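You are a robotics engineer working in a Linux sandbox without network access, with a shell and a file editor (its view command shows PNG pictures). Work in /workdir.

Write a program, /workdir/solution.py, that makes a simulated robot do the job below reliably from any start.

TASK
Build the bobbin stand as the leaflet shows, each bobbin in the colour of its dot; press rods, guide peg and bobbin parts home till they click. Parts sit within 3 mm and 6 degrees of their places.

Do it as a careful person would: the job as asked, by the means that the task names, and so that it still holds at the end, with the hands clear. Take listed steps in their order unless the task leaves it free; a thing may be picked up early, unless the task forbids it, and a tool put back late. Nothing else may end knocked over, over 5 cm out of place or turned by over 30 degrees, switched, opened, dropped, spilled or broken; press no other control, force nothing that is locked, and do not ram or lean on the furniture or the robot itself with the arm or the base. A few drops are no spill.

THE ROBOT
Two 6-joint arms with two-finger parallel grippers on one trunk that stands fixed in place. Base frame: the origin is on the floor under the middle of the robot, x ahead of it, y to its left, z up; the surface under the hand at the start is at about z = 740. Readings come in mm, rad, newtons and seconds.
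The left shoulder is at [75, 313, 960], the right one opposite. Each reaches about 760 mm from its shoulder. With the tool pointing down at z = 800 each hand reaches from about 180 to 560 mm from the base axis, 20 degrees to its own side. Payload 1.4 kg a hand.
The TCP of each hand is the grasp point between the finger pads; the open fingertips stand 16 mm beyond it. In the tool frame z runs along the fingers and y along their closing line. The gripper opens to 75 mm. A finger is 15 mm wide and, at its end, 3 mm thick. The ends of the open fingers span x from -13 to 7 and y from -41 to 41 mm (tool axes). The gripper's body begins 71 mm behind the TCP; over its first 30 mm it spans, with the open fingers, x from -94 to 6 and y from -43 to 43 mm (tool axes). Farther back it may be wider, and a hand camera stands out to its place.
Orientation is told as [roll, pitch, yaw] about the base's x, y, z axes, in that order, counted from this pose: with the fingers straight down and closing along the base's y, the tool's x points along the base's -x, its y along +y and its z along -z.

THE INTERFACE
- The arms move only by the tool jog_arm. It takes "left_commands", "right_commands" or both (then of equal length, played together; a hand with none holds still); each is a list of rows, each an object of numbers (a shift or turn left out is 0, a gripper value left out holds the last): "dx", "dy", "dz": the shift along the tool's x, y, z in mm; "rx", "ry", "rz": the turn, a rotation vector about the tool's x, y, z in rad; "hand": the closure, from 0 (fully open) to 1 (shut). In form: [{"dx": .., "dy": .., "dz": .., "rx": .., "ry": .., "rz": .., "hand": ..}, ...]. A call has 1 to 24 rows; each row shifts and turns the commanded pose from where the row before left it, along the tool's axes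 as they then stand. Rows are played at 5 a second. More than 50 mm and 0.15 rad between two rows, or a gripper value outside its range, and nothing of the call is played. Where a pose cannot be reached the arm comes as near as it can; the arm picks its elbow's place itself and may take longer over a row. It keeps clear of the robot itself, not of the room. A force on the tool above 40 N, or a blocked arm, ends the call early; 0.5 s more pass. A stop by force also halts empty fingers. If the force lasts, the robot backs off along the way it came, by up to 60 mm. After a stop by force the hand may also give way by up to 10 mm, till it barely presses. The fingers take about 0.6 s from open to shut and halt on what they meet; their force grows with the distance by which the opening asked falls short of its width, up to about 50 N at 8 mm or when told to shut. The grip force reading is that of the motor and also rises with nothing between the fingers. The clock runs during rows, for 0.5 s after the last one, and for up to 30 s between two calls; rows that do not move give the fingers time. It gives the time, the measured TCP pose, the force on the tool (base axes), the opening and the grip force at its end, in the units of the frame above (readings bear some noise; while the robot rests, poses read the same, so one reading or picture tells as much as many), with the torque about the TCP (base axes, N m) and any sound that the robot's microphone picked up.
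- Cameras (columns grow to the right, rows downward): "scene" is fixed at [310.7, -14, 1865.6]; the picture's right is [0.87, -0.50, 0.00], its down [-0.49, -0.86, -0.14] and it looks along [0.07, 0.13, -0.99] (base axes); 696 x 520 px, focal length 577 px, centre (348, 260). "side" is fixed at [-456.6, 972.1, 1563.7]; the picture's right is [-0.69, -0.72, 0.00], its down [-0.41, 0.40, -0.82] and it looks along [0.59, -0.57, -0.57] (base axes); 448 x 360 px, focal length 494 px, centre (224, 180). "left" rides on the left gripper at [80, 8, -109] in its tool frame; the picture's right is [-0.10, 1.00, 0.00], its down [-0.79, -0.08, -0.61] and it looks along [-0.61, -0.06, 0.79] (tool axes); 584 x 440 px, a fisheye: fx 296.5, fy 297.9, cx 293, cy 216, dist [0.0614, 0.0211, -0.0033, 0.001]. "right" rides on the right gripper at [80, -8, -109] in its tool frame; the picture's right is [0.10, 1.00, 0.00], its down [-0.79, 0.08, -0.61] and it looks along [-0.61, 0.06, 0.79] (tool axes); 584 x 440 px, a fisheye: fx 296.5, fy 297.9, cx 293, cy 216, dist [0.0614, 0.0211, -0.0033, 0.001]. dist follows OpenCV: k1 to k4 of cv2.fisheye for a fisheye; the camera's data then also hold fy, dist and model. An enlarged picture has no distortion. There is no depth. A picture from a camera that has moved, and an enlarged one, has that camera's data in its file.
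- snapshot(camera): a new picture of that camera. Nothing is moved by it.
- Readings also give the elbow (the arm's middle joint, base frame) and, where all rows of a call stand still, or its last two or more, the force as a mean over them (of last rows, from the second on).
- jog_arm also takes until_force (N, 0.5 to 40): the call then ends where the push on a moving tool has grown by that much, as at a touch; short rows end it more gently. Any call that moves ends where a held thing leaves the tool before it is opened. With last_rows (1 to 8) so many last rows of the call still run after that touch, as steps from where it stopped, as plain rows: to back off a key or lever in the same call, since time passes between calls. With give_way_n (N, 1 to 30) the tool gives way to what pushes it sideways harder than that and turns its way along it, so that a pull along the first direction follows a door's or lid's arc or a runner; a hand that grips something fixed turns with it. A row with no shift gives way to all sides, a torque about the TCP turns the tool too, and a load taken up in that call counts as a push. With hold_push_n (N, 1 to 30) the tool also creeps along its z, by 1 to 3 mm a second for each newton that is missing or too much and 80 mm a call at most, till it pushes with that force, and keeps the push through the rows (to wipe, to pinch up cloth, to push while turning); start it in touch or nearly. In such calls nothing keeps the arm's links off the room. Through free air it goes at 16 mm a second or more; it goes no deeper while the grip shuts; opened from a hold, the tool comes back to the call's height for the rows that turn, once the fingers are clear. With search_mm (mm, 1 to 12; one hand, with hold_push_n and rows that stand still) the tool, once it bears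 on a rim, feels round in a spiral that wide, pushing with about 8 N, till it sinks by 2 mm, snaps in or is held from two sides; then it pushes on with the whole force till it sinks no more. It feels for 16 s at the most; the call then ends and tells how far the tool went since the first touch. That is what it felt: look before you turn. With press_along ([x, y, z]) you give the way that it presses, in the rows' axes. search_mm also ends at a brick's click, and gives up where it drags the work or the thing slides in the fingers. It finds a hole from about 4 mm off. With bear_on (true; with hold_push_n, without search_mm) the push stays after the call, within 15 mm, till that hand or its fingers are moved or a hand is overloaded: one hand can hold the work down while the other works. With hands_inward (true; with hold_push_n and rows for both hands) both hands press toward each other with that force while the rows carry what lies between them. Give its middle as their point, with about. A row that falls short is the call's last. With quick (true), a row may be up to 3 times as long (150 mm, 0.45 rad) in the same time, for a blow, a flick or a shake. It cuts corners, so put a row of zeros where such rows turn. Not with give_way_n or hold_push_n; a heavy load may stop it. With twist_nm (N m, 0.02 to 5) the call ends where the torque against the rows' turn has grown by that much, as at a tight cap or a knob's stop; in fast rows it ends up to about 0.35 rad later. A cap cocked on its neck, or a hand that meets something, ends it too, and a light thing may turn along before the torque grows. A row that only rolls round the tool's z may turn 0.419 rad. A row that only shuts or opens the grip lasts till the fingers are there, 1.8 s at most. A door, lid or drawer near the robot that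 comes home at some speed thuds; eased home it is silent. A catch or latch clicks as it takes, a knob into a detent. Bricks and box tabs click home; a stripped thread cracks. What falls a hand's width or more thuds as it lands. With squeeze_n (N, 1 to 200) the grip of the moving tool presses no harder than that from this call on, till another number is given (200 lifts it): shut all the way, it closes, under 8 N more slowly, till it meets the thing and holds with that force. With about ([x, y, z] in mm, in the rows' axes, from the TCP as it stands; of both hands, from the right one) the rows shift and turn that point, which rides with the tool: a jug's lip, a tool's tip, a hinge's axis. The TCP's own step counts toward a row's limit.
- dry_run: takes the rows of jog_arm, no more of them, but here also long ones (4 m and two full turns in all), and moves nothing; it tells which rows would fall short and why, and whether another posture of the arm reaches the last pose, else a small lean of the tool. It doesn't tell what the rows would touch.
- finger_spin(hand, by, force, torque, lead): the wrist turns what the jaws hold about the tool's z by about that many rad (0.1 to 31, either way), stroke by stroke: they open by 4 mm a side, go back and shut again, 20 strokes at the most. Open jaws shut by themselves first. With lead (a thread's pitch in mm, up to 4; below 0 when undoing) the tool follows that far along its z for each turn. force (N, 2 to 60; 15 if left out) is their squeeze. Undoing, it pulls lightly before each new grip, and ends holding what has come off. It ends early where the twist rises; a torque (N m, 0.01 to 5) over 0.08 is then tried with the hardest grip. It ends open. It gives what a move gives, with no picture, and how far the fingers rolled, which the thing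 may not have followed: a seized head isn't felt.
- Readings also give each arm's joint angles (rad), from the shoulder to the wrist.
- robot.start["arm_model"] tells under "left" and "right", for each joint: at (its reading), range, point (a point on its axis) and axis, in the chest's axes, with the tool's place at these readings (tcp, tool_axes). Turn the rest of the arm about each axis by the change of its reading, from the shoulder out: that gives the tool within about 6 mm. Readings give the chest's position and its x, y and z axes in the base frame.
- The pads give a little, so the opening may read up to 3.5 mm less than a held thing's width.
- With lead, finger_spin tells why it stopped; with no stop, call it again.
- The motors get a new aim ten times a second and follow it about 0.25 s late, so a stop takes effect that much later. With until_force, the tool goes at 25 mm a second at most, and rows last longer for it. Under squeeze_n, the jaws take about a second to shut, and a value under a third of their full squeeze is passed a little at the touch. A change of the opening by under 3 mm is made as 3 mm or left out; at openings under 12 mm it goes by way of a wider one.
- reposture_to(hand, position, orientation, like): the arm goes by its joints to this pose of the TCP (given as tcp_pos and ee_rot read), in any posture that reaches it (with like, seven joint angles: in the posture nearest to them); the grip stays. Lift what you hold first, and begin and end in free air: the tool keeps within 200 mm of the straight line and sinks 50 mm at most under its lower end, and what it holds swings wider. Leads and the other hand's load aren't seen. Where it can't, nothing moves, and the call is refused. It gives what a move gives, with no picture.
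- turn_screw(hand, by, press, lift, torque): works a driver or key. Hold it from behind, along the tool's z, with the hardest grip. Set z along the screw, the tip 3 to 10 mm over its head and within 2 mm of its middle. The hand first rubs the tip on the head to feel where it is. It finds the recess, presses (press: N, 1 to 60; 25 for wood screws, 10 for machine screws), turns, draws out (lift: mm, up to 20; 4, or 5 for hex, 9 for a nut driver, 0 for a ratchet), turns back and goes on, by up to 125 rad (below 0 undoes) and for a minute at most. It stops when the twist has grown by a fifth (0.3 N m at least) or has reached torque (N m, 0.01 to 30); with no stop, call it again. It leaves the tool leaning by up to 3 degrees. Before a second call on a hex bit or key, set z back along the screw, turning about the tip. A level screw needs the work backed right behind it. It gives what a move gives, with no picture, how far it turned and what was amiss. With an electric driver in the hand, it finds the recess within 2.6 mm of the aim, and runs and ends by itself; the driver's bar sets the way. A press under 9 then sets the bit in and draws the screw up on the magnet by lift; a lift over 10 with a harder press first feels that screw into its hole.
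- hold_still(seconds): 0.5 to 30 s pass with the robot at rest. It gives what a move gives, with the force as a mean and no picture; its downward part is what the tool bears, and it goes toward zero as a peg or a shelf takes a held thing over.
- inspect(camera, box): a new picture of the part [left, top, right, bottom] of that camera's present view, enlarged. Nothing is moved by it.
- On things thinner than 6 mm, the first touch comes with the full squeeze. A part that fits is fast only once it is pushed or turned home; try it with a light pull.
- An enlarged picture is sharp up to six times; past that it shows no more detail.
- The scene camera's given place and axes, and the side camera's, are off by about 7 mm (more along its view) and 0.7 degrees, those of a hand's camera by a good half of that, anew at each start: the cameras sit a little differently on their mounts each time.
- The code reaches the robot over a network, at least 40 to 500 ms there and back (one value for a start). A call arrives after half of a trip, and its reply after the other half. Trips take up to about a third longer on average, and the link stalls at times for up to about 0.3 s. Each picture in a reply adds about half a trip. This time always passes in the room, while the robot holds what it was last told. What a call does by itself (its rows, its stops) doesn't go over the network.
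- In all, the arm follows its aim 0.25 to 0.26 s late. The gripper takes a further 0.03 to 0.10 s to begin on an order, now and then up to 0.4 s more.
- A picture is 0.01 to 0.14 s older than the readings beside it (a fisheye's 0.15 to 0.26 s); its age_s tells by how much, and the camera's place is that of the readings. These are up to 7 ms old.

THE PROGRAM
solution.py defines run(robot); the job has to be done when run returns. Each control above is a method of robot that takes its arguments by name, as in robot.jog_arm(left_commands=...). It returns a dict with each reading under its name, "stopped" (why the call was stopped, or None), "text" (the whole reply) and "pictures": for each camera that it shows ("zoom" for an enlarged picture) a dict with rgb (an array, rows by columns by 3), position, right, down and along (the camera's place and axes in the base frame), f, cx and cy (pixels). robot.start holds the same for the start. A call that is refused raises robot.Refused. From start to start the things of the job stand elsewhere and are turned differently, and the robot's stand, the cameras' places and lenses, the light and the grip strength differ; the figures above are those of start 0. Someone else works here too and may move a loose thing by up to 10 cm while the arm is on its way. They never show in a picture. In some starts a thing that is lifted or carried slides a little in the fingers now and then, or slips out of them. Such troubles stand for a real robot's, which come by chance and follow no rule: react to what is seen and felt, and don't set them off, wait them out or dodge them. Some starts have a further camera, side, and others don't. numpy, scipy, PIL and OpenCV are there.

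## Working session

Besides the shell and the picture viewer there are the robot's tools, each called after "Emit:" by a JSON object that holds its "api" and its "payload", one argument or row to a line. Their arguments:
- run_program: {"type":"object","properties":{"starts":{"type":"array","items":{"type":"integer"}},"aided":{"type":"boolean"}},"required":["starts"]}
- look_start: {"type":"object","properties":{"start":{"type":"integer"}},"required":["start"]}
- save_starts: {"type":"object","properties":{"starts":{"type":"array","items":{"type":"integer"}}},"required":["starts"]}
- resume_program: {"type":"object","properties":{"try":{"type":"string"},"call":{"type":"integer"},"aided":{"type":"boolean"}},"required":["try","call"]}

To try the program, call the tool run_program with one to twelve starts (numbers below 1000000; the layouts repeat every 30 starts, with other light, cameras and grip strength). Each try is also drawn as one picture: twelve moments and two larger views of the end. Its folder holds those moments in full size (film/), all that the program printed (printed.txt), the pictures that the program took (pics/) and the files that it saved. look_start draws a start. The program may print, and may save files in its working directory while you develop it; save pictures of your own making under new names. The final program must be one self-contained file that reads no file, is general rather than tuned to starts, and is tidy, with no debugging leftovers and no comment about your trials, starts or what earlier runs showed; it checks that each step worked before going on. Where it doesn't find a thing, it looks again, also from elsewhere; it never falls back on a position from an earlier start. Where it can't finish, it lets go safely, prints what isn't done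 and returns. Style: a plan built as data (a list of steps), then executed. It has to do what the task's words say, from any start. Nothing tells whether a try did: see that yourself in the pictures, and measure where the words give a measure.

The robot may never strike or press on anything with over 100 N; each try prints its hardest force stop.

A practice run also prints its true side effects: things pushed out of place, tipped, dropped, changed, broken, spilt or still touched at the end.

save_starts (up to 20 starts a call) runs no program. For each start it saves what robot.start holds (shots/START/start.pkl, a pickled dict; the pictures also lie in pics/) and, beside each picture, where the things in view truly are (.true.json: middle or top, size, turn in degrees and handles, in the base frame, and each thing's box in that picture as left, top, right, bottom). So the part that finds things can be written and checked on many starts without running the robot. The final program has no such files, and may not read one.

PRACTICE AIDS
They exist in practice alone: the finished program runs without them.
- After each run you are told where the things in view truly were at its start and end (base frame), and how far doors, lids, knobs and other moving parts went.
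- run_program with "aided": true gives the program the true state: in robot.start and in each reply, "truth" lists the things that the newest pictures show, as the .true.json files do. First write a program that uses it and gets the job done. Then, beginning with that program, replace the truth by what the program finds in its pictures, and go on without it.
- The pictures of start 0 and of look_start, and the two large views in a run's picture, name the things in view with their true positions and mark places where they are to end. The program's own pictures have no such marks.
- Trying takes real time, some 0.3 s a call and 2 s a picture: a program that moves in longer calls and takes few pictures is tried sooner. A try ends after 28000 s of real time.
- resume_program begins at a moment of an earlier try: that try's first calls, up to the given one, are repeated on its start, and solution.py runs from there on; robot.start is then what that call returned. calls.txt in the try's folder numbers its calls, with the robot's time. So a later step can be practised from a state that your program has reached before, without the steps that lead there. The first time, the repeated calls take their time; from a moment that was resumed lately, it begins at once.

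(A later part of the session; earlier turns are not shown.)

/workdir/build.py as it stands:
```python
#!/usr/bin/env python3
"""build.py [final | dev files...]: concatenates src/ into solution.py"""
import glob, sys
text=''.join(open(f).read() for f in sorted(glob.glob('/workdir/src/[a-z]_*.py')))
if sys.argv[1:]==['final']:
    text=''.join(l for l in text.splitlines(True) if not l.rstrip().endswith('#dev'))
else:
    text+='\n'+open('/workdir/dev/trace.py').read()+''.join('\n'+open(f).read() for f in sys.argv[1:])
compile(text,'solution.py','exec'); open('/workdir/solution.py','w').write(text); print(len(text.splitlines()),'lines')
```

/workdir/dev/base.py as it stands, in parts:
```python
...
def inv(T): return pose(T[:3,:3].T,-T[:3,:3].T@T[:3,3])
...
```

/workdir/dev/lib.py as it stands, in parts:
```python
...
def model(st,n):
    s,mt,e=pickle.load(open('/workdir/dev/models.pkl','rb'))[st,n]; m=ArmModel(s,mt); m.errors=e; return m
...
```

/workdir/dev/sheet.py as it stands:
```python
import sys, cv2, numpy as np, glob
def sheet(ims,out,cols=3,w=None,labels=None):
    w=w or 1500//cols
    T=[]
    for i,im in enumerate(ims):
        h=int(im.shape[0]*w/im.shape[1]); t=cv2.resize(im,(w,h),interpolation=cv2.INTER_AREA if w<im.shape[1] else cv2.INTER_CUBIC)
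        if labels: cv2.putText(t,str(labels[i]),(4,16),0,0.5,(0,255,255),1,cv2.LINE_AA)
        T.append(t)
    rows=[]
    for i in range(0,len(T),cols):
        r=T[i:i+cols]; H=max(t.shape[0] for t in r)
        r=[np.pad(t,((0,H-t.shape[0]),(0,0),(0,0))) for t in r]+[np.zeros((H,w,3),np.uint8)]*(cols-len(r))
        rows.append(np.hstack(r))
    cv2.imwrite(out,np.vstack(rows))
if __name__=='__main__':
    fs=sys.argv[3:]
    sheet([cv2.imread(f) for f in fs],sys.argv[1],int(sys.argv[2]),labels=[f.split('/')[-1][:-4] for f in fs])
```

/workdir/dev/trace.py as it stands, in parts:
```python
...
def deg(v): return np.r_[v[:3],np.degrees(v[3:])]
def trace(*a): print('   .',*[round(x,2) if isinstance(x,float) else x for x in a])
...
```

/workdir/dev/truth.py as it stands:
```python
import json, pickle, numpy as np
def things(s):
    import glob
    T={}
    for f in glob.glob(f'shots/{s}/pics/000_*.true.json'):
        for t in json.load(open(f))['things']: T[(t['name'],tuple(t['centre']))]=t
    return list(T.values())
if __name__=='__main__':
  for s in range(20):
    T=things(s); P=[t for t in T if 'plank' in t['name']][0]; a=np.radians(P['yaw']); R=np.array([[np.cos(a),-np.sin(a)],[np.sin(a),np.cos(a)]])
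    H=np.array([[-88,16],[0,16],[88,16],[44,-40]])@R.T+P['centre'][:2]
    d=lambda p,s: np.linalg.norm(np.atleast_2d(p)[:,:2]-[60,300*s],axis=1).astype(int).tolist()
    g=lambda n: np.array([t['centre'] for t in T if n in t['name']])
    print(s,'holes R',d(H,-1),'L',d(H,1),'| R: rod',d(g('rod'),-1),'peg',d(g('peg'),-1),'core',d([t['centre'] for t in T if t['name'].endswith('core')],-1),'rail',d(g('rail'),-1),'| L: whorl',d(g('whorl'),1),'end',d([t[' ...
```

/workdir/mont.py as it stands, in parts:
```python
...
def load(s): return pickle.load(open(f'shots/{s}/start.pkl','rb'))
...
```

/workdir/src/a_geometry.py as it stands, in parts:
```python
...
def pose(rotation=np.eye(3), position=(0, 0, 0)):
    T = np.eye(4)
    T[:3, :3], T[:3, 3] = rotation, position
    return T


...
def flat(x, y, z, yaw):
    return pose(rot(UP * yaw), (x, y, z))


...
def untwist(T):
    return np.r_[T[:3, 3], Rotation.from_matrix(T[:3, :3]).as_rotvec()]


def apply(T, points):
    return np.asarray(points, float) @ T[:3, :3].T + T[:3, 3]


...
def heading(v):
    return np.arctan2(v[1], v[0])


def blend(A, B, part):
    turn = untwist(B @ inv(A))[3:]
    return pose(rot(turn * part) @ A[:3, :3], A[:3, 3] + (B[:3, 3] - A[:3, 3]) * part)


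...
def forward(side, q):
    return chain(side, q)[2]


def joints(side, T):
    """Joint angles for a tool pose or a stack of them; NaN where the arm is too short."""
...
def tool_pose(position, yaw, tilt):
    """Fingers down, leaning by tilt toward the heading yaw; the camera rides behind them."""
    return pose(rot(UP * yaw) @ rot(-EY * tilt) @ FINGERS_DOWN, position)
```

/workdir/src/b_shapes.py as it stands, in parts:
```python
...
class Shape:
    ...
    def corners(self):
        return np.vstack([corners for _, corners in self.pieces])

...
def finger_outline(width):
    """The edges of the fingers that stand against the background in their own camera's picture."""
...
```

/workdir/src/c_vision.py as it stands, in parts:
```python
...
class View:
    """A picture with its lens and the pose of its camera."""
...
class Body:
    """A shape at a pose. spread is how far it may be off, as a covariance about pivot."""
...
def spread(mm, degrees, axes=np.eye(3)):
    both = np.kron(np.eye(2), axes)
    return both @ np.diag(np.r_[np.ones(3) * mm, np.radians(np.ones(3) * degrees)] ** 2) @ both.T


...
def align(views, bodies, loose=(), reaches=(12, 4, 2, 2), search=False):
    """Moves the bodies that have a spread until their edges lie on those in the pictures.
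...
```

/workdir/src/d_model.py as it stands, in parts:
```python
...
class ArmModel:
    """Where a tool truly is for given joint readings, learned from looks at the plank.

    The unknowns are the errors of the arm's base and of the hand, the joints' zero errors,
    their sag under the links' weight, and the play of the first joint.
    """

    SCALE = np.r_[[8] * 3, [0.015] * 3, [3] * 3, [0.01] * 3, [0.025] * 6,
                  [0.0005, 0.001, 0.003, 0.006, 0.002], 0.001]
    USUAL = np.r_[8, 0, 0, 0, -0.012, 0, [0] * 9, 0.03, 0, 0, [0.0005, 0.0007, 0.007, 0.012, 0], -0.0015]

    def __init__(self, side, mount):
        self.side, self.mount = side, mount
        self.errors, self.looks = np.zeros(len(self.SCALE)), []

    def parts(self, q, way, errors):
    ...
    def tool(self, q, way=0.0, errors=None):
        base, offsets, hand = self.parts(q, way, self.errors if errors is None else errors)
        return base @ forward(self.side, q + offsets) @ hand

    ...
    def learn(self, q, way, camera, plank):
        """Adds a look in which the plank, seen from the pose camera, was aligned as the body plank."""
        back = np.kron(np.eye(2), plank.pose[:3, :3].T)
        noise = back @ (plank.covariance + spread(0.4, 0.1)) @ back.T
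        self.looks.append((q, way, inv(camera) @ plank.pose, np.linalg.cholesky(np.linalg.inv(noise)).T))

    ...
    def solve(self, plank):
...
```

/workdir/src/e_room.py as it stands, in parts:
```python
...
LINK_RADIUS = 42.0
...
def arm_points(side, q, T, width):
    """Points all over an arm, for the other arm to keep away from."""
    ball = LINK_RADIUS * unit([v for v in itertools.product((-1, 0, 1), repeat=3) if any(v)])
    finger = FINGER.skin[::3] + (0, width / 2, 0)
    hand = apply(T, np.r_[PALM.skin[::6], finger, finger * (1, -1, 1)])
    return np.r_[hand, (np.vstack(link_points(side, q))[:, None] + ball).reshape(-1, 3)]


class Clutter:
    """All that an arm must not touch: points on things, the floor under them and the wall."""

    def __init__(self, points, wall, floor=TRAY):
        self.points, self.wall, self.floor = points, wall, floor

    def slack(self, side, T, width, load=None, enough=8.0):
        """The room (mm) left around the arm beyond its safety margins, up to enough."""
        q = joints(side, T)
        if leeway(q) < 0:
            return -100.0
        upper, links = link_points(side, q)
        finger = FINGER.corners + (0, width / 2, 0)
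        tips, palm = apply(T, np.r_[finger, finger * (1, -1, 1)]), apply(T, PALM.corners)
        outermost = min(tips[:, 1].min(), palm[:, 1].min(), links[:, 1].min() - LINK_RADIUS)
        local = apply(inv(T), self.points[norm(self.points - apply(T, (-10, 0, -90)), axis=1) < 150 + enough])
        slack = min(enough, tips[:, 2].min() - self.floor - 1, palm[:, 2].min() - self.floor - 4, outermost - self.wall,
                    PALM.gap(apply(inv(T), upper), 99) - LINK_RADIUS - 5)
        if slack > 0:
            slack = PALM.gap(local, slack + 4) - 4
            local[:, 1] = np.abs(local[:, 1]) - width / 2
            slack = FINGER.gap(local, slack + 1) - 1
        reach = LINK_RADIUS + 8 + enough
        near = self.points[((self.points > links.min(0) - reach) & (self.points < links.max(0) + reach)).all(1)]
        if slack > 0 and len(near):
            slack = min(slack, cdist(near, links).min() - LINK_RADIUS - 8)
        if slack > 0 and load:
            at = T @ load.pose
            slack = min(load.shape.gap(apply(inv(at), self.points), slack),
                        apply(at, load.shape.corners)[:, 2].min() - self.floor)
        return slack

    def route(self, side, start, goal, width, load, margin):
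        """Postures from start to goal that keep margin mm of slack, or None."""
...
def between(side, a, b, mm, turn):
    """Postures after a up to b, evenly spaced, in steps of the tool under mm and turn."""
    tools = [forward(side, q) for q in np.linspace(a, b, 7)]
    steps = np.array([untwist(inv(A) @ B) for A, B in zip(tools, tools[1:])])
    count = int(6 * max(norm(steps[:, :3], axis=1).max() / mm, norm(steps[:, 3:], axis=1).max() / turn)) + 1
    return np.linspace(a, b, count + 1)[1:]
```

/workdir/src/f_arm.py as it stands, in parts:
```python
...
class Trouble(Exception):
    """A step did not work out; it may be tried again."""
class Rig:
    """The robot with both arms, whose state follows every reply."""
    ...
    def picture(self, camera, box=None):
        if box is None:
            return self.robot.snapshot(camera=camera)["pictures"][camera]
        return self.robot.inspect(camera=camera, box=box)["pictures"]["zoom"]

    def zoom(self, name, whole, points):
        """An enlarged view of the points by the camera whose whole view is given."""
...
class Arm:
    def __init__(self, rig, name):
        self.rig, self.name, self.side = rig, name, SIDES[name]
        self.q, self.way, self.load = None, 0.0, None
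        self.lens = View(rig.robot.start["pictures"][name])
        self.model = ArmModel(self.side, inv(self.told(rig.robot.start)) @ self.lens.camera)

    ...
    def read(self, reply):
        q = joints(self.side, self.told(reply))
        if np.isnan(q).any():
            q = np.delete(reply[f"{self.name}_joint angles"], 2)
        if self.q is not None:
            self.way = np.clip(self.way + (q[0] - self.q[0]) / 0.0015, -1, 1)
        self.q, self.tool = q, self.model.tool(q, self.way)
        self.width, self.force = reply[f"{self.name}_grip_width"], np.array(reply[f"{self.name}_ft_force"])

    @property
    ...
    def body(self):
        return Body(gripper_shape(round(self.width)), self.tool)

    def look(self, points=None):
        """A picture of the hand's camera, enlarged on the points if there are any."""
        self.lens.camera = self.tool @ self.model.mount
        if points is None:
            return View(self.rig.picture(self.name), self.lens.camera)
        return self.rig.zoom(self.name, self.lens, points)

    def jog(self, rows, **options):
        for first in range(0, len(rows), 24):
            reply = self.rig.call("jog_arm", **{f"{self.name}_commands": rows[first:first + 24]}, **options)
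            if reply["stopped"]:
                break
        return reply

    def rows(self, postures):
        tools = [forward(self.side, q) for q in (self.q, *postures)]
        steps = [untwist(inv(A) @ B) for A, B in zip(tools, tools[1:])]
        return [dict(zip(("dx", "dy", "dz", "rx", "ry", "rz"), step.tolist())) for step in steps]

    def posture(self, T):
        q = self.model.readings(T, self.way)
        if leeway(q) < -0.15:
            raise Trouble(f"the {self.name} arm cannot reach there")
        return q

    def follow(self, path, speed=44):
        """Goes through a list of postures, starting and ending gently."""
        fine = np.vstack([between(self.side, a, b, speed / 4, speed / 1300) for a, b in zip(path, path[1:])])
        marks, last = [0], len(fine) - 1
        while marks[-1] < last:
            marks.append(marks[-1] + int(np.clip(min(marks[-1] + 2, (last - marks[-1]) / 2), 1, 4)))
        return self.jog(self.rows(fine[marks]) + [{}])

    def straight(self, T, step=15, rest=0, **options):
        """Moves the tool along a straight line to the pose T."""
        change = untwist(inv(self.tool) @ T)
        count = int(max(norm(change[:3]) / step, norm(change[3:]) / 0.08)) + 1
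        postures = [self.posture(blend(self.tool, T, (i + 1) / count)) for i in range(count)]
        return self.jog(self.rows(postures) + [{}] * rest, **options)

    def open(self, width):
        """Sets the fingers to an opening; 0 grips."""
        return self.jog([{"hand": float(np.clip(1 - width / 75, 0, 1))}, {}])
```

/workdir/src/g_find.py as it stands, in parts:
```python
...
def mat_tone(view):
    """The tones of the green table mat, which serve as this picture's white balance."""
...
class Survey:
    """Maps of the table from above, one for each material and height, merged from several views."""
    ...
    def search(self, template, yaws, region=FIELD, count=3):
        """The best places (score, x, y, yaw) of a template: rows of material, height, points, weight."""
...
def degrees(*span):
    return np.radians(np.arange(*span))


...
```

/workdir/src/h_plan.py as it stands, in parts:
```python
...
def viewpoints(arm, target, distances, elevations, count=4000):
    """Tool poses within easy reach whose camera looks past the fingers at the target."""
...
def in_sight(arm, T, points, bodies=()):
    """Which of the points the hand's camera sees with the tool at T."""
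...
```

View /workdir/pics/a.png

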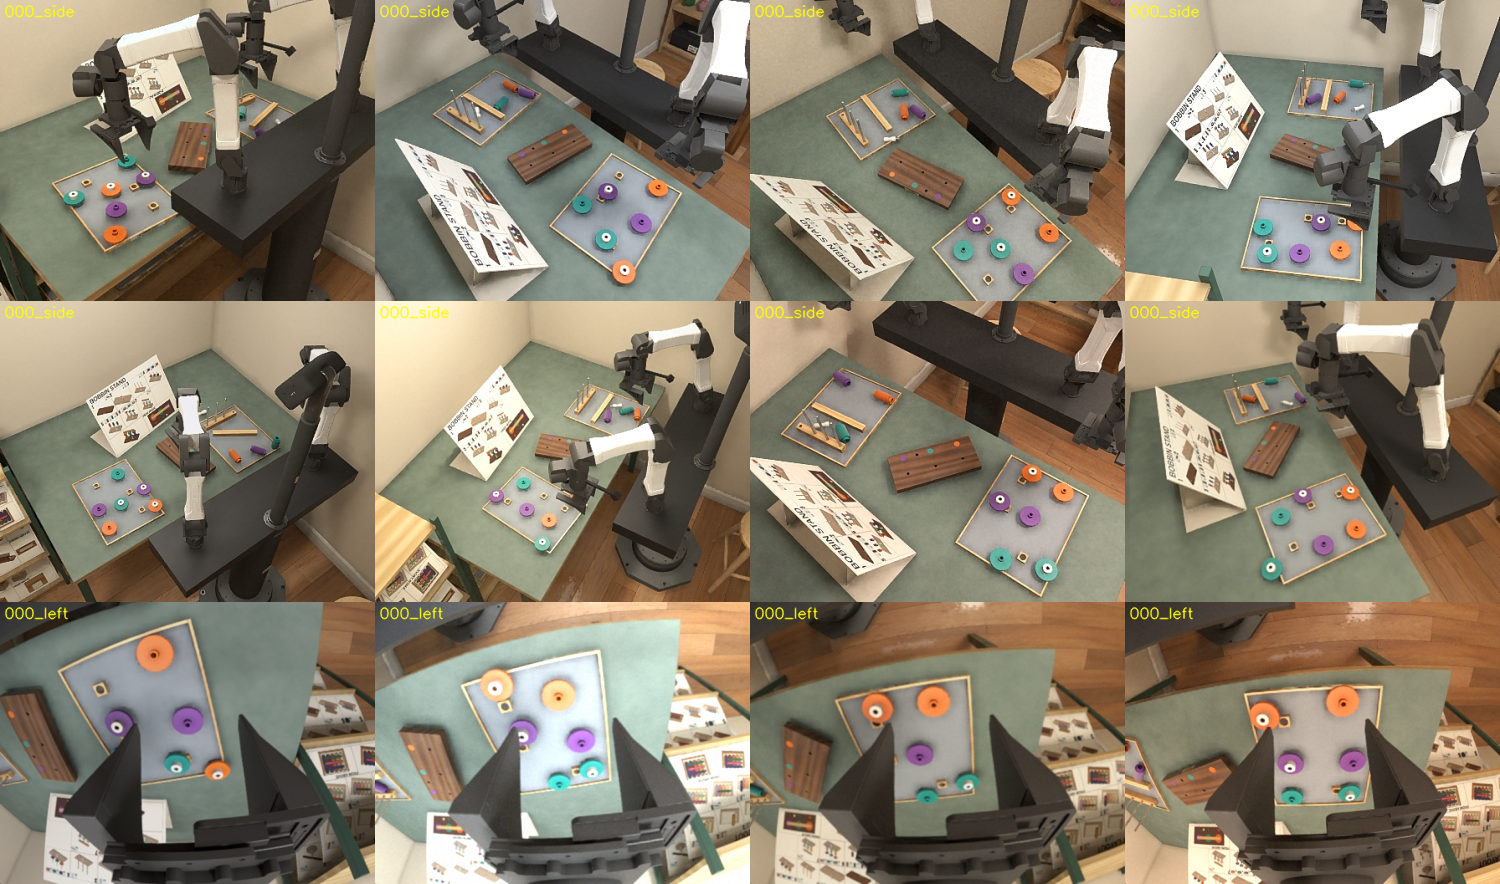

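```bash
cd /workdir && cat dev/t14.py dev/t15.py dev/t16.py dev/t10.py
```

```text
exec(open('dev/lib.py').read())
from truth import things
def quad(v):
    g=cv2.GaussianBlur(v.rgb,(0,0),.8).min(-1); best=None
    for th in range(120,240,10):
        m=cv2.morphologyEx((g>th).astype(np.uint8),cv2.MORPH_OPEN,np.ones((2,2)))
        for c in cv2.findContours(m,cv2.RETR_EXTERNAL,cv2.CHAIN_APPROX_NONE)[0]:
            a=cv2.contourArea(c)
            if a<3000: continue
            p=cv2.approxPolyDP(cv2.convexHull(c),4,True)[:,0]
            if len(p)!=4 or not v.shows(p,2).all(): continue
            mk=np.zeros_like(m); cv2.fillPoly(mk,[p],1); ink=1-m[mk>0].mean(); sc=a/cv2.contourArea(p)
            if sc>.93 and .05<ink<.5 and (best is None or a>best[0]): best=(a,p)
    return None if best is None else best[1].astype(float)
def ray(v,u): return unit(np.c_[(u-v.centre)/v.focal,np.ones(len(u))])@v.camera[:3,:3].T
ims=[]
for s in range(20):
    P=pickle.load(open(f'shots/{s}/start.pkl','rb'))['pictures']; a,b=View(P['scene']),View(P['side']); qa,qb=quad(a),quad(b)
    if s in(1,11):
        for v in(a,b): ims.append(draw(v,[Body(Shape().box((-110,-430,830),(130,430,893)),np.eye(4))],2))
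    if qa is None or qb is None: print(s,qa is None,qb is None); continue
    best=None
    for k in range(4):
        X=[];E=0
        for r1,r2 in zip(ray(a,qa),ray(b,np.roll(qb,k,0))):
            t=np.linalg.lstsq(np.c_[r1,-r2],b.camera[:3,3]-a.camera[:3,3],rcond=None)[0]; p1=a.camera[:3,3]+t[0]*r1; p2=b.camera[:3,3]+t[1]*r2; X.append((p1+p2)/2); E+=norm(p1-p2)
        if best is None or E<best[0]: best=(E,np.array(X))
    X=best[1]; X=X[np.argsort(X[:,2])]; T=things(s); pl=[t for t in T if 'plank' in t['name']][0]
    d=unit(X[1]-X[0]); n=np.cross(UP,d); n*=np.sign(n[0]); gap=lambda c: (X[0]-c)@n
    print(s,round(best[0]/4),X.round().astype(int).tolist(),'plank gap',round(gap(pl['centre'])),'min gap',min((round(gap(t['centre'])),t['name'][-6:]) for t in T))
sheet(ims,'pics/a.png',2,800)
exec(open('dev/lib.py').read())
ims=[]
for s in range(20):
    S=pickle.load(open(f'shots/{s}/start.pkl','rb')); v=View(S['pictures']['scene'])
    Y,X=np.meshgrid(np.arange(1000,-800,-3.),np.arange(1000,0,-3.)); u=v.project(np.stack([X,Y,0*X+740],-1)); im=(v.sample(v.rgb,u)*v.shows(u,0)[...,None])[...,::-1].astype(np.uint8).copy()
    for y in range(-600,1000,200): cv2.line(im,((1000-y)//3,0),((1000-y)//3,333),(0,255,255) if y==0 else (255,255,0),1)
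    for x in range(200,1000,200): cv2.line(im,(0,(1000-x)//3),(600,(1000-x)//3),(255,255,0),1)
    ims.append(im); print(s,S['left_tcp_pos'],S['right_tcp_pos'],S['right_ee_rot'][2])
sheet(ims,'pics/a.png',4,490,labels=range(20))
exec(open('dev/lib.py').read())
log=pickle.load(open('runs/004_start0/log.pkl','rb')); M={n:model(0,n) for n in SIDES}; ims=[]; V={}
for tag,r,c in log:
    n='left' if tag[0]=='L' else 'right'; T=toolOf(M[n],r,n); V.setdefault(tag,[]).append((View(c,T@M[n].mount),0,[Body(gripper_shape(75),T)]))
def tray(p,a):
    S=Shape(); w,h=p; sq=lambda a,b,z: np.array([[-a,-b,z],[a,-b,z],[a,b,z],[-a,b,z]],float)
    for c in (sq(130,170,h),sq(130-w,170-w,h)): S.lines+=list(zip(c,np.roll(c,1,0)))
    return S
p,Ts=fit_params(tray,[5,11],[2,3],[(flat(348,483,740,np.radians(-97)),spread((2,2,.3),(.2,.2,1)),V['L1'][:1]+V['L2'][:1]+V['L3'])],reaches=(12,8,6,4,2,2)); print(Ts[0][:3,3]); ims.append(draw(V['L3'][0][0],[Body(tray(p,0),Ts[0])],2))
def rack(p,a):
    S=Shape().box((-p[0],-p[1],0),(p[0],p[1],24))
    for x in p[2:6]: S.circles((p[6],24),at=(x,0))
    return S
p,Ts=fit_params(rack,[93,13,-78,-28,22,80,4.7],3,[(flat(448.4,-186,746,np.radians(-93)),spread((3,3,.5),(.2,.2,1)),V['R3'])],reaches=(20,12,8,6,4,2,2)); print(Ts[0][:3,3]); ims.append(draw(V['R3'][0][0],[Body(rack(p,0),Ts[0])],2))
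sheet(ims,'pics/a.png',2,900)
from truth import things
for s in range(20):
    T=things(s); tr=[t for t in T if 'core tray' in t['name']]
    if tr: print(s,tr[0]['yaw'],[apply(inv(flat(*tr[0]['centre'],np.radians(tr[0]['yaw']))),t['centre'])[:2].round().tolist() for t in T if 'rod' in t['name']])
exec(open('dev/lib.py').read())
cal=pickle.load(open('dev/cal.pkl','rb')); M={}
for st in range(3):
  P,log=pickle.load(open(f'runs/005_start{st}/log.pkl','rb')); log=[l for l in log[1:] if 'zoom' not in l[0]]; Tp,rec=cal[st]
  for n,s in SIDES.items():
    m=ArmModel(s,nominal(s)); qp=None; t=time.time(); Q=[]
    for (nn,r,c),x in zip(log,rec):
        if nn!=n: continue
        v=View(c); b=Body(PLANK,x[5],spread(5,3)); align([v],[b],reaches=(3,2)); Q.append(b.match)
        q=joints(s,readT(r,n)); m.learn(q,0 if qp is None else np.sign(q[0]-qp[0]),v.camera,b); qp=q
    L=m.looks; t1=time.time()
    m.looks=L[:10]; m.solve(Tp); m.solve(Tp); m.looks=L[10:]
    e=np.array([deg(untwist(inv(Tp)@m.tool(q,w)@m.mount@seen)) for q,w,seen,_ in m.looks]); print(st,n,'test rms',np.sqrt((e**2).mean(0)),'med',np.median(np.abs(e),0))
    m.looks=L; m.solve(Tp); r=m.solve(Tp); print('   match',np.round(np.median(Q),2),'chi',np.median(r).round(2),r.max().round(2),m.errors,round(t1-t,2),round(time.time()-t1,2)); M[st,n]=(m.side,m.mount,m.errors)
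pickle.dump(M,open('dev/models.pkl','wb'))
```

```bash
cd /workdir
python3 - <<'E'
import re
p='/workdir/src/e_room.py'; s=open(p).read()
s=s.replace('''the floor under them and the wall."""

    def __init__(self, points, wall, floor=TRAY):
        self.points, self.wall, self.floor = points, wall, floor
''','''the floor under them and the walls."""

    def __init__(self, points, walls, floor=TRAY):
        self.points, self.walls, self.floor = points, walls, floor
''')
s=s.replace('''        outermost = min(tips[:, 1].min(), palm[:, 1].min(), links[:, 1].min() - LINK_RADIUS)
''','''        sideways = np.r_[tips[:, 1], palm[:, 1], links[:, 1] - LINK_RADIUS, links[:, 1] + LINK_RADIUS]
''')
s=s.replace('''palm[:, 2].min() - self.floor - 4, outermost - self.wall,
                    PALM.gap''','''palm[:, 2].min() - self.floor - 4,
                    sideways.min() - self.walls[0], self.walls[1] - sideways.max(),
                    PALM.gap''')
open(p,'w').write(s)

p='/workdir/src/d_model.py'; s=open(p).read()
s=s.replace("SCALE = np.r_[[8] * 3,","SCALE = np.r_[[15] * 3,")
open(p,'w').write(s)

p='/workdir/src/f_arm.py'; s=open(p).read()
s=s[:s.index('    def follow(self')]+'''    def follow(self, path, speed=44):
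        """Goes through a list of true postures, starting and ending gently."""
        fine = np.vstack([between(self.side, a, b, speed / 4, speed / 1400) for a, b in zip(path, path[1:])])
        marks, last = [0], len(fine) - 1
        while marks[-1] < last:
            marks.append(marks[-1] + int(np.clip(min(marks[-1] + 2, (last - marks[-1]) / 2), 1, 4)))
        return self.jog(self.rows([self.posture(forward(self.side, q)) for q in fine[marks]]) + [{}])

    def straight(self, T, step=15, rest=0, **options):
        """Moves the tool along a straight line to the pose T."""
        change = untwist(inv(self.tool) @ T)
        count = int(max(norm(change[:3]) / step, norm(change[3:]) / 0.08)) + 1
        postures = [self.posture(blend(self.tool, T, (i + 1) / count)) for i in range(count)]
        return self.jog(self.rows(postures) + [{}] * rest, **options)

    def settle(self, T, mm=0.6, point=(0, 0, 0), tries=6):
        """Works the tool through the joints' friction until its point is where the pose T puts it."""
        for _ in range(tries):
            miss = inv(self.tool) @ T
            trace("settle", deg(untwist(miss)))  #dev
            if norm(apply(miss, point) - point) < mm and norm(untwist(miss)[3:]) < 0.015 * mm:
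                break
            check(self.straight(T))

    def open(self, width):
        """Sets the fingers to an opening; 0 grips."""
        return self.jog([{"hand": float(np.clip(1 - width / 75, 0, 1))}, {}])


def check(reply):
    if reply["stopped"]:
        raise Trouble(f"a move was stopped: {reply['stopped']}")
'''
s=s.replace('''        if points is None:
            return View(self.rig.picture(self.name), self.lens.camera)
        return self.rig.zoom(self.name, self.lens, points)
''','''        if points is None:
            view = View(self.rig.picture(self.name), self.lens.camera)
        else:
            view = self.rig.zoom(self.name, self.lens, points)
        view.mat = self.lens.mat
        return view
''')
s=s.replace('''        self.model = ArmModel''','''        self.lens.mat = mat_tone(self.lens)
        self.model = ArmModel''')
open(p,'w').write(s)
E
cat > src/i_bench.py <<'E'


# ----------------------------------------------------------------- the bench

PLANK_FEATURES = np.array([*ROD_HOLES, *DOTS, PEG_HOLE, *(PLANK.corners[PLANK.corners[:, 2] == 0])])
ON_TABLE = spread((6, 6, 0.1), (0.02, 0.02, 3))


class Part(Body):
    def __init__(self, kind, colour, at):
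        super().__init__(kind.shape, at, pivot=kind.middle)
        self.kind, self.colour, self.seated, self.views = kind, colour, False, []

    @property
    def middle(self):
        return apply(self.pose, self.kind.middle)


def around(point, reach):
    return np.array([point[:2] - reach, point[:2] + reach])


def still(bodies):
    """Copies of bodies that only hide things."""
    return [Body(b.shape, b.pose) for b in bodies]


class Bench:
    """What is known of the table, and the moves and looks that keep it known."""

    def __init__(self, rig):
        self.rig, self.arms = rig, rig.arms
        self.plank, self.fixtures, self.parts = None, {"stand": Body(STAND, np.eye(4))}, []
        left, right = (arm.tool[1, 3] for arm in self.arms)
        self.walls, self.floor = [min(-440, right - 70), max(600, left + 70)], 905.0
        self.scene = View(rig.robot.start["pictures"]["scene"])
        self.scene.mat = mat_tone(self.scene)

    def standing(self, *without):
        """All things on the table but the given ones and those in a hand."""
        without = [*without, *(arm.held for arm in self.arms)]
        return [b for b in (self.plank, *self.fixtures.values(), *self.parts) if b not in without]

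    def covers(self, *without):
        return [arm.body() for arm in self.arms] + still(self.standing(*without))

    def clutter(self, *without, beside=None):
        points = [apply(b.pose, b.shape.skin) for b in self.standing(*without)]
        if beside:
            points.append(arm_points(beside.side, beside.q, beside.tool, beside.width))
            if beside.load:
                points.append(apply(beside.tool @ beside.load.pose, beside.load.shape.skin))
        return Clutter(np.vstack(points), self.walls, self.floor)

    def travel(self, arm, T, make_way=True):
        """Takes the tool through free air to the pose T."""
        start, goal = joints(arm.side, arm.tool), joints(arm.side, T)
        if make_way and self.clutter(beside=arm.other).slack(arm.side, T, arm.width, arm.load) \
                < self.clutter().slack(arm.side, T, arm.width, arm.load):
            self.park(arm.other)
        for margin in (20, 10):
            path = self.clutter(beside=arm.other).route(arm.side, start, goal, arm.width, arm.load, margin)
            if path:
                return check(arm.follow(path))
            if make_way:
                self.park(arm.other)
        raise Trouble(f"no free way for the {arm.name} arm")

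    def park(self, arm):
        T = tool_pose((310, 310 * arm.side, 1010), 0, 0.45)
        if norm(arm.tool[:3, 3] - T[:3, 3]) > 25:
            self.travel(arm, T, make_way=False)

    def scene_view(self):
        view = View(self.rig.picture("scene"), self.scene.camera)
        view.mat = self.scene.mat
        return view

    def spot_plank(self, view, region, latitude=ON_TABLE):
        """The plank as a view shows it somewhere in the region, or None."""
        hands = [arm.body() for arm in self.arms]
        score, x, y, yaw = Survey([view], hands).search(PLANK_TEMPLATE, degrees(0, 360, 4), region, 1)[0]
        plank = Body(PLANK, flat(x, y, PLANK_TOP, yaw), latitude)
        align([view], [plank, *hands, *still(self.parts)], reaches=(14, 5, 3, 2), search=True)
        trace("plank", score, plank.match, plank.seen)  #dev
        return plank if score > 0.45 and plank.match > 0.5 else None

    def find_plank(self):
        for arm in (None, *self.arms):
            if arm:
                self.park(arm)
            plank = self.spot_plank(self.scene_view(), [(180, -280), (700, 380)])
            if plank and (plank.seen > 110 or arm is self.arms[-1]):
                self.plank = Body(PLANK, plank.pose)
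                return
        raise Trouble("the plank is not to be seen")

    def find_leaflet(self):
        region = [(self.plank.pose[0, 3] + 140, -250), (900, 400)]
        score, x, y, yaw = Survey([self.scene_view()]).search(LEAFLET_TEMPLATE, degrees(-24, 25, 3), region, 1)[0]
        if score < 0.5:
            x, y, yaw = self.plank.pose[0, 3] + 170, self.plank.pose[1, 3], 0
        self.fixtures["leaflet"] = Body(LEAFLET, flat(x - 5, y, TABLE, yaw))

    def fit_mount(self, arm):
        """Finds how the camera sits on the hand from the fingers' edges in its picture."""
        view = arm.look()
        fingers = Body(finger_outline(arm.width), arm.tool, spread(3, 0.5))
        align([view], [fingers], reaches=(20, 6, 3, 2), search=True)
        trace("mount", arm.name, fingers.match, deg(untwist(inv(arm.tool) @ fingers.pose)))  #dev
        if fingers.match > 0.5:
            arm.model.mount = inv(fingers.pose) @ view.camera

    def calibrate(self, arm, count):
        """Looks at the plank from unlike postures until the arm's model rests on count looks."""
        features = apply(self.plank.pose, PLANK_FEATURES)
        tools = viewpoints(arm, self.plank.pose[:3, 3], (240, 400), (25, 88))[0]
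        postures = joints(arm.side, tools) * (1.5, 1.5, 1.5, 1, 1, 0.7)
        tried = [joints(arm.side, arm.tool)]
        novelty = np.nan_to_num(-np.abs(tools[:, 2, 3] - 1000) / 100)
        clutter = self.clutter(beside=arm.other)
        for _ in range(len(tools)):
            if len(arm.model.looks) >= count:
                return
            i = novelty.argmax()
            novelty[i] = -np.inf
            if in_sight(arm, tools[i], features).sum() < 9 or clutter.slack(arm.side, tools[i], 75, enough=25) < 25:
                continue
            self.travel(arm, tools[i])
            view = arm.look()
            seen = self.spot_plank(view, around(self.plank.pose[:3, 3], 70), spread(8, 3))
            if seen:
                arm.model.learn(arm.q, arm.way, view.camera, seen)
                misfit = arm.model.solve(self.plank.pose)
                trace("calibrate", arm.name, deg(untwist(inv(self.plank.pose) @ seen.pose)), misfit)  #dev
                arm.update()
            distance = np.nan_to_num(norm(postures - postures[i], axis=1))
            novelty = np.minimum(novelty, distance) if len(tried) > 1 else np.where(np.isinf(novelty), novelty, distance)
            tried.append(postures[i])
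            if len(tried) > len(arm.model.looks) + 5:
                break
        raise Trouble(f"the {arm.name} hand cannot make out the plank")
E
python3 - <<'E'
p='/workdir/src/f_arm.py'; s=open(p).read()
s=s.replace('''        self.q, self.tool = q, self.model.tool(q, self.way)
        self.width, self.force = reply[f"{self.name}_grip_width"], np.array(reply[f"{self.name}_ft_force"])
''','''        self.q, self.width, self.force = q, reply[f"{self.name}_grip_width"], np.array(reply[f"{self.name}_ft_force"])
        self.update()

    def update(self):
        self.tool = self.model.tool(self.q, self.way)
''')
s=s.replace("self.q, self.way, self.load = None, 0.0, None","self.q, self.way, self.held, self.load = None, 0.0, None, None")
open(p,'w').write(s)
E
cat > dev/x1.py <<'E'
def dump(b,name):
    D=dict(arms=[(a.model.mount,a.model.errors,a.model.looks,a.way,a.lens.mat) for a in b.arms],plank=b.plank.pose,fix={k:f.pose for k,f in b.fixtures.items()},walls=b.walls,floor=b.floor)
    pickle.dump(D,open(name+'.pkl','wb'))
def run(robot):
    rig=Rig(robot); b=Bench(rig); t=time.process_time()
    b.find_plank(); b.find_leaflet(); print(b.plank.pose[:3,3],np.degrees(heading(b.plank.pose[:3,0])),b.fixtures['leaflet'].pose[:3,3])
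    for a in b.arms: b.fit_mount(a)
    for a in b.arms:
        b.park(a.other); b.calibrate(a,8); print(a.model.errors,rig.reply['time'],time.process_time()-t)
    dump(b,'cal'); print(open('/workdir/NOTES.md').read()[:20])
E
./build.py dev/x1.py
```

```text
1188 lines
```

Emit:
{"api": "run_program", "payload": {
  "starts": [0,3],
  "aided": true
}}

```text
start 0: the program ran to its end; ended at 85 s after 41 calls; force stops 0; side effects: none; picture: runs/008_start0/film.png
truly, at the start (base frame, mm): bobbin stand plank middle [374.0, 146.0, 755.0], turned -52.0 degrees; orange bobbin whorl middle [218.0, 581.0, 760.0], turned -97.0 degrees; teal bobbin whorl middle [452.0, 365.0, 760.0], turned 131.0 degrees; purple bobbin whorl middle [293.0, 523.0, 760.0], turned 179.0 degrees; beech top rail middle [327.0, -198.0, 756.0], turned -79.0 degrees; white guide peg middle [246.0, -190.0, 755.0], turned -118.0 degrees; steel bobbin rod middle [452.0, -105.0, 820.0], turned -93.0 degrees; orange bobbin core middle [209.0, -136.0, 763.0], turned -130.0 degrees; orange bobbin end middle [374.0, 483.0, 761.0], turned -168.0 degrees; steel bobbin rod middle [450.0, -155.0, 820.0], turned -93.0 degrees; teal bobbin core middle [395.0, -145.0, 763.0], turned -146.0 degrees; teal bobbin end middle [417.0, 582.0, 761.0], turned -177.0 degrees; steel bobbin rod middle [447.0, -205.0, 820.0], turned -93.0 degrees; purple bobbin core middle [235.0, -80.0, 763.0], turned -91.0 degrees; purple bobbin end middle [343.0, 375.0, 761.0], turned -180.0 degrees; bobbin end tray middle [348.0, 483.0, 748.0], turned -97.0 degrees
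truly, at the end (base frame, mm): bobbin stand plank middle [374.0, 146.0, 755.0], turned -52.0 degrees; orange bobbin whorl middle [218.0, 581.0, 760.0], turned -97.0 degrees; teal bobbin whorl middle [452.0, 365.0, 760.0], turned 131.0 degrees; purple bobbin whorl middle [293.0, 523.0, 760.0], turned 179.0 degrees; beech top rail middle [327.0, -198.0, 756.0], turned -79.0 degrees; white guide peg middle [246.0, -190.0, 755.0], turned -118.0 degrees; steel bobbin rod middle [452.0, -105.0, 820.0], turned -93.0 degrees; orange bobbin core middle [209.0, -136.0, 763.0], turned -130.0 degrees; orange bobbin end middle [374.0, 483.0, 761.0], turned -168.0 degrees; steel bobbin rod middle [450.0, -155.0, 820.0], turned -93.0 degrees; teal bobbin core middle [395.0, -145.0, 763.0], turned -146.0 degrees; teal bobbin end middle [417.0, 582.0, 761.0], turned -177.0 degrees; steel bobbin rod middle [447.0, -205.0, 820.0], turned -93.0 degrees; purple bobbin core middle [235.0, -80.0, 763.0], turned -91.0 degrees; purple bobbin end middle [343.0, 375.0, 761.0], turned -180.0 degrees; bobbin core tray middle [328.0, -178.0, 755.0], turned -93.0 degrees
   . plank 0.92 0.89 214
[376.34 137.47 770.  ] -51.72594981419881 [595.  96. 740.]
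   . mount left 1.0 [-0.9   2.98 -4.62 -0.1  -0.11 -0.08]
   . mount right 0.99 [ 0.83 -1.76 -5.46  0.22 -0.01 -0.03]
   . plank 0.93 1.0 188
   . calibrate left [-1.42  3.93  5.    0.62 -1.67  0.57] [0.15]
   . plank 0.73 1.0 199
   . calibrate left [ 1.87 -4.25  1.18 -0.54 -0.64 -0.31] [0.2  0.16]
   . plank 0.6 0.98 193
   . calibrate left [-1.78  1.85  1.38 -0.06  0.3   0.1 ] [0.72 0.48 0.81]
   . plank 0.92 1.0 214
   . calibrate left [ 0.08 -1.23  0.29 -0.11 -0.1   0.16] [0.97 0.95 0.79 0.97]
   . plank 1.05 0.99 207
   . calibrate left [ 1.69 -0.35 -0.96 -0.31  0.37  0.28] [1.31 0.72 1.24 1.49 2.61]
   . plank 0.88 0.99 191
   . calibrate left [-1.25  1.11 -0.88 -0.26  0.19  0.23] [1.95 0.95 1.36 1.57 2.48 2.42]
   . plank 0.64 0.99 191
   . calibrate left [-0.9  -1.68  0.38 -0.1   0.2  -0.01] [2.4  1.03 1.61 1.29 2.8  2.74 2.73]
   . plank 0.89 1.0 185
   . calibrate left [ 0.64  0.21 -0.09 -0.25  0.1  -0.07] [2.17 1.01 1.72 1.46 2.86 2.85 2.86 1.12]
[ 0.59 -0.66 -0.15 -0.13 -0.65  0.04 -0.27  0.04 -0.39 -0.02  0.2   0.22 -0.06  0.2   0.41  0.74 -0.05 -0.56  0.89  0.02  0.19  0.76  0.   -0.04] 50.5 5.482177928
   . plank 0.8 1.0 203
   . calibrate right [-10.55   6.46   4.77   1.07   0.25   0.72] [0.06]
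   . plank 0.62 1.0 214
   . calibrate right [ 1.68 -0.05  1.44 -0.22 -0.48 -0.24] [0.27 0.25]
   . plank 0.62 0.99 176
   . calibrate right [-2.37  0.96  0.69 -0.11  0.32  0.08] [0.21 0.82 1.01]
   . plank 0.7 0.99 203
   . calibrate right [-0.17 -0.19 -0.58 -0.03 -0.15  0.11] [0.67 1.02 1.1  0.77]
   . plank 0.93 1.0 198
   . calibrate right [ 1.21  0.29  0.    0.03 -0.09 -0.27] [0.99 0.9  1.42 0.69 1.59]
   . plank 1.05 1.0 214
   . calibrate right [ 2.15  0.04  0.98  0.05  0.05 -0.35] [1.6  1.   2.28 1.73 1.62 2.02]
   . plank 0.69 1.0 214
   . calibrate right [ 0.72  0.54 -0.2   0.04 -0.21 -0.09] [1.9  0.9  2.66 1.84 1.11 1.95 1.86]
   . plank 0.8 0.99 214
   . calibrate right [ 1.16  0.76 -0.34  0.26  0.16 -0.11] [2.25 0.98 2.34 3.05 1.32 1.35 1.95 2.  ]
[ 0.17 -0.71 -0.22 -0.31  0.14 -0.   -0.37  0.18  0.23  0.24 -0.11  0.1  -0.    0.28 -0.35  0.6   0.12  0.31 -0.8  -0.14 -0.99 -0.08 -0.    0.18] 85.1 9.590019481
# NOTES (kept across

start 3: the program crashed; ended at 55 s after 24 calls; force stops 0; side effects: none; picture: runs/008_start3/film.png
truly, at the start (base frame, mm): bobbin stand plank middle [463.0, -22.0, 755.0], turned 120.0 degrees; orange bobbin whorl middle [239.0, 359.0, 760.0], turned 159.0 degrees; teal bobbin whorl middle [449.0, 239.0, 760.0], turned -10.0 degrees; purple bobbin whorl middle [388.0, 432.0, 760.0], turned -159.0 degrees; beech top rail middle [417.0, -362.0, 756.0], turned -89.0 degrees; white guide peg middle [238.0, -467.0, 758.0], turned -27.0 degrees; steel bobbin rod middle [510.0, -280.0, 820.0], turned -89.0 degrees; orange bobbin core middle [462.0, -448.0, 763.0], turned -135.0 degrees; orange bobbin end middle [290.0, 262.0, 761.0], turned 80.0 degrees; steel bobbin rod middle [511.0, -330.0, 820.0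], turned -89.0 degrees; teal bobbin core middle [303.0, -369.0, 763.0], turned 54.0 degrees; teal bobbin end middle [466.0, 358.0, 761.0], turned -14.0 degrees; steel bobbin rod middle [512.0, -380.0, 820.0], turned -89.0 degrees; purple bobbin core middle [324.0, -321.0, 763.0], turned -78.0 degrees; purple bobbin end middle [373.0, 272.0, 762.0], turned -99.0 degrees; bobbin core tray middle [392.0, -362.0, 755.0], turned -89.0 degrees
truly, at the end (base frame, mm): bobbin stand plank middle [463.0, -22.0, 755.0], turned 120.0 degrees; orange bobbin whorl middle [239.0, 359.0, 760.0], turned 159.0 degrees; teal bobbin whorl middle [449.0, 239.0, 760.0], turned -10.0 degrees; purple bobbin whorl middle [388.0, 432.0, 760.0], turned -159.0 degrees; beech top rail middle [417.0, -362.0, 756.0], turned -89.0 degrees; white guide peg middle [238.0, -467.0, 758.0], turned -27.0 degrees; steel bobbin rod middle [510.0, -280.0, 820.0], turned -89.0 degrees; orange bobbin core middle [462.0, -448.0, 763.0], turned -135.0 degrees; orange bobbin end middle [290.0, 262.0, 761.0], turned 80.0 degrees; steel bobbin rod middle [511.0, -330.0, 820.0], turned -89.0 degrees; teal bobbin core middle [303.0, -369.0, 763.0], turned 54.0 degrees; teal bobbin end middle [466.0, 358.0, 761.0], turned -14.0 degrees; steel bobbin rod middle [512.0, -380.0, 820.0], turned -89.0 degrees; purple bobbin core middle [324.0, -321.0, 763.0], turned -78.0 degrees; purple bobbin end middle [373.0, 272.0, 762.0], turned -99.0 degrees; bobbin end tray middle [382.0, 332.0, 748.0], turned -99.0 degrees
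   . plank 0.83 1.0 214
[458.89  -9.36 770.  ] 120.18901782208498 [639.  82. 740.]
   . mount left 1.0 [ 3.89 -2.46 -6.59 -0.33  0.15  0.2 ]
   . mount right 0.93 [-3.06  0.91  1.53  0.27  0.06 -0.16]
   . plank 0.73 1.0 189
   . calibrate left [ 2.53 -8.37 -5.86  0.96 -1.3   3.19] [0.4]
   . plank 0.75 1.0 204
   . calibrate left [-2.97 12.04 -0.64  1.25 -1.51 -0.55] [0.45 0.43]
   . plank 0.83 1.0 163
   . calibrate left [-1.05  0.84  1.29 -0.18  0.06  0.03] [0.6  0.32 0.46]
   . plank 0.59 0.99 190
   . calibrate left [-0.32 -0.27 -0.19  0.1  -0.02 -0.22] [0.75 0.28 0.47 0.73]
   . plank 0.61 1.0 214
   . calibrate left [-0.24 -0.79  0.08 -0.46  0.03  0.06] [1.18 0.36 0.56 0.75 0.84]
   . plank 0.85 1.0 204
   . calibrate left [ 0.53  1.12  0.67  0.04 -0.03 -0.21] [1.17 0.73 0.68 0.93 1.31 1.93]
   . plank 0.84 0.99 186
   . calibrate left [ 1.94 -0.41  0.19 -0.21 -0.22  0.07] [1.12 1.12 0.96 1.26 1.34 1.92 1.68]
   . plank 0.58 0.99 194
   . calibrate left [-0.97  0.8  -0.45  0.28  0.16 -0.02] [1.06 1.44 0.84 1.11 1.88 2.05 1.74 1.8 ]
[-0.9   0.9  -0.19  0.14  0.19  0.03 -0.49 -0.19 -0.33 -0.13 -0.35  0.79 -0.04 -0.05 -0.34 -1.44 -0.78 -1.91  0.25 -0.07  0.54  0.53  0.    1.4 ] 51.2 5.167900746
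Traceback (most recent call last):
  File "solution.py", line 1187, in run
    b.park(a.other); b.calibrate(a,8); print(a.model.errors,rig.reply['time'],time.process_time()-t)
                     ~~~~~~~~~~~^^^^^
  File "solution.py", line 1154, in calibrate
    raise Trouble(f"the {arm.name} hand cannot make out the plank")
<run_path>.Trouble: the right hand cannot make out the plank
```

```bash
cd /workdir && cat > dev/t21.py <<'E'
exec(open('dev/lib.py').read()); exec(open('dev/trace.py').read())
class R: start=pickle.load(open('shots/3/start.pkl','rb'))
rig=Rig(R); b=Bench(rig); b.plank=Body(PLANK,flat(459,-9,770,2.1)); b.fixtures['leaflet']=Body(LEAFLET,flat(639,82,740,0)); arm=b.arms[1]
tools=viewpoints(arm,b.plank.pose[:3,3],(240,400),(25,88))[0]; print(len(tools)); F=apply(b.plank.pose,PLANK_FEATURES)
print(np.bincount([in_sight(arm,T,F).sum() for T in tools])); c=b.clutter(); print(np.histogram([c.slack(-1,T,75,enough=25) for T in tools]))
E
python3 dev/t21.py; tail -5 runs/008_start3/calls.txt
```

```text
895
[  0   0   0   0   0   2   5  62  67 160 381 218]
(array([  4,  15,  34,  56,  85,  70,  77,  73,  87, 394]), array([-65.42, -56.38, -47.34, -38.3 , -29.25, -20.21, -11.17,  -2.13,   6.92,  15.96,  25.  ]))
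20 46.0 s jog_arm
21 46.4 s snapshot
22 51.2 s jog_arm
23 51.5 s snapshot
24 55.3 s jog_arm
```

View /workdir/runs/008_start3/film.png

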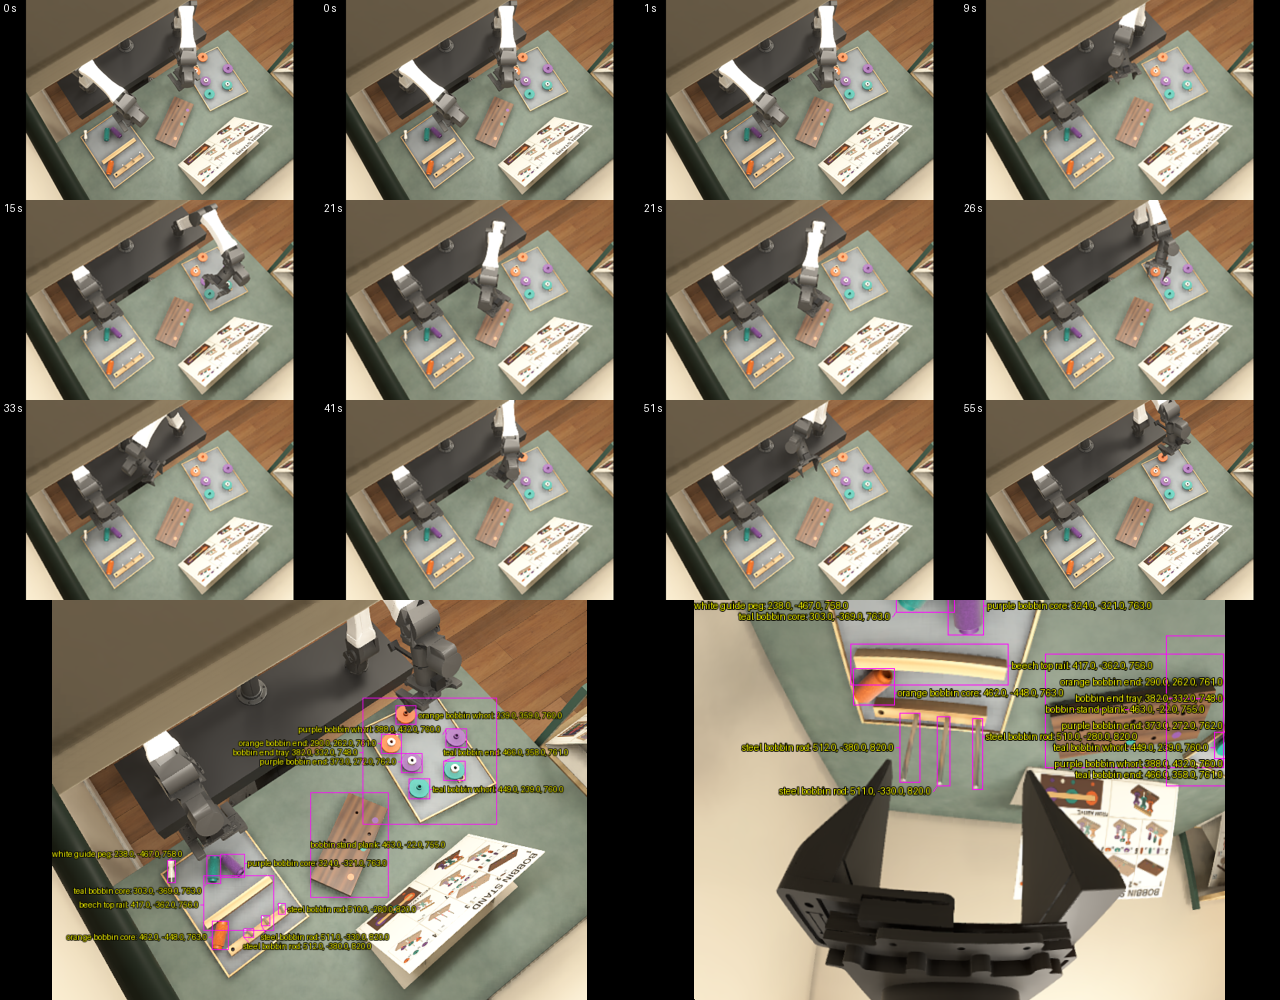

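```bash
cd /workdir && cat >> dev/t21.py <<'E'
for a in b.arms:
    a.q=a.posture(tool_pose((310, 310 * a.side, 1010), 0, 0.45)); a.update(); print(a.q)
tools=viewpoints(arm,b.plank.pose[:3,3],(240,400),(25,88))[0]; print(len(tools))
c=b.clutter(beside=arm.other); print(np.histogram([c.slack(-1,T,75,enough=25) for T in tools]))
print(sum(in_sight(arm, T, F).sum() >= 9 and c.slack(-1,T,75,enough=25)>=25 for T in tools))
E
python3 dev/t21.py; python3 - <<'E'
import json,glob
for f in sorted(glob.glob('/workdir/runs/008_start3/pics/*right*.json')): print(f, {k:v for k,v in json.load(open(f)).items() if k!='things'})
E
```

```text
895
[  0   0   0   0   0   2   5  62  67 160 381 218]
(array([  4,  15,  34,  56,  85,  70,  77,  73,  87, 394]), array([-65.42, -56.38, -47.34, -38.3 , -29.25, -20.21, -11.17,  -2.13,   6.92,  15.96,  25.  ]))
[-0.05 -0.35  2.01  1.    1.55 -0.04]
[-0.05 -0.35  2.01  1.    1.55 -0.04]
897
(array([  4,  15,  34,  56,  85,  71,  77,  73,  87, 395]), array([-65.42, -56.38, -47.34, -38.3 , -29.25, -20.21, -11.17,  -2.13,   6.92,  15.96,  25.  ]))
278
/workdir/runs/008_start3/pics/000_right.json {'position': [244.7, -233.3, 1077.7], 'right': [-0.0963, 0.9954, 0.0073], 'down': [0.7875, 0.0717, 0.612], 'along': [0.6087, 0.0646, -0.7908], 'f': 296.5, 'cx': 293.0, 'cy': 216.0, 'fy': 297.9, 'dist': [0.0614, 0.0211, -0.0033, 0.001], 'model': 'fisheye', 'age_s': 0.232}
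/workdir/runs/008_start3/pics/004_right.json {'position': [244.8, -233.4, 1077.7], 'right': [-0.0957, 0.9954, 0.0074], 'down': [0.7876, 0.0712, 0.612], 'along': [0.6087, 0.0644, -0.7908], 'f': 296.5, 'cx': 293.0, 'cy': 216.0, 'fy': 297.9, 'dist': [0.0614, 0.0211, -0.0033, 0.001], 'model': 'fisheye', 'age_s': 0.241}
```

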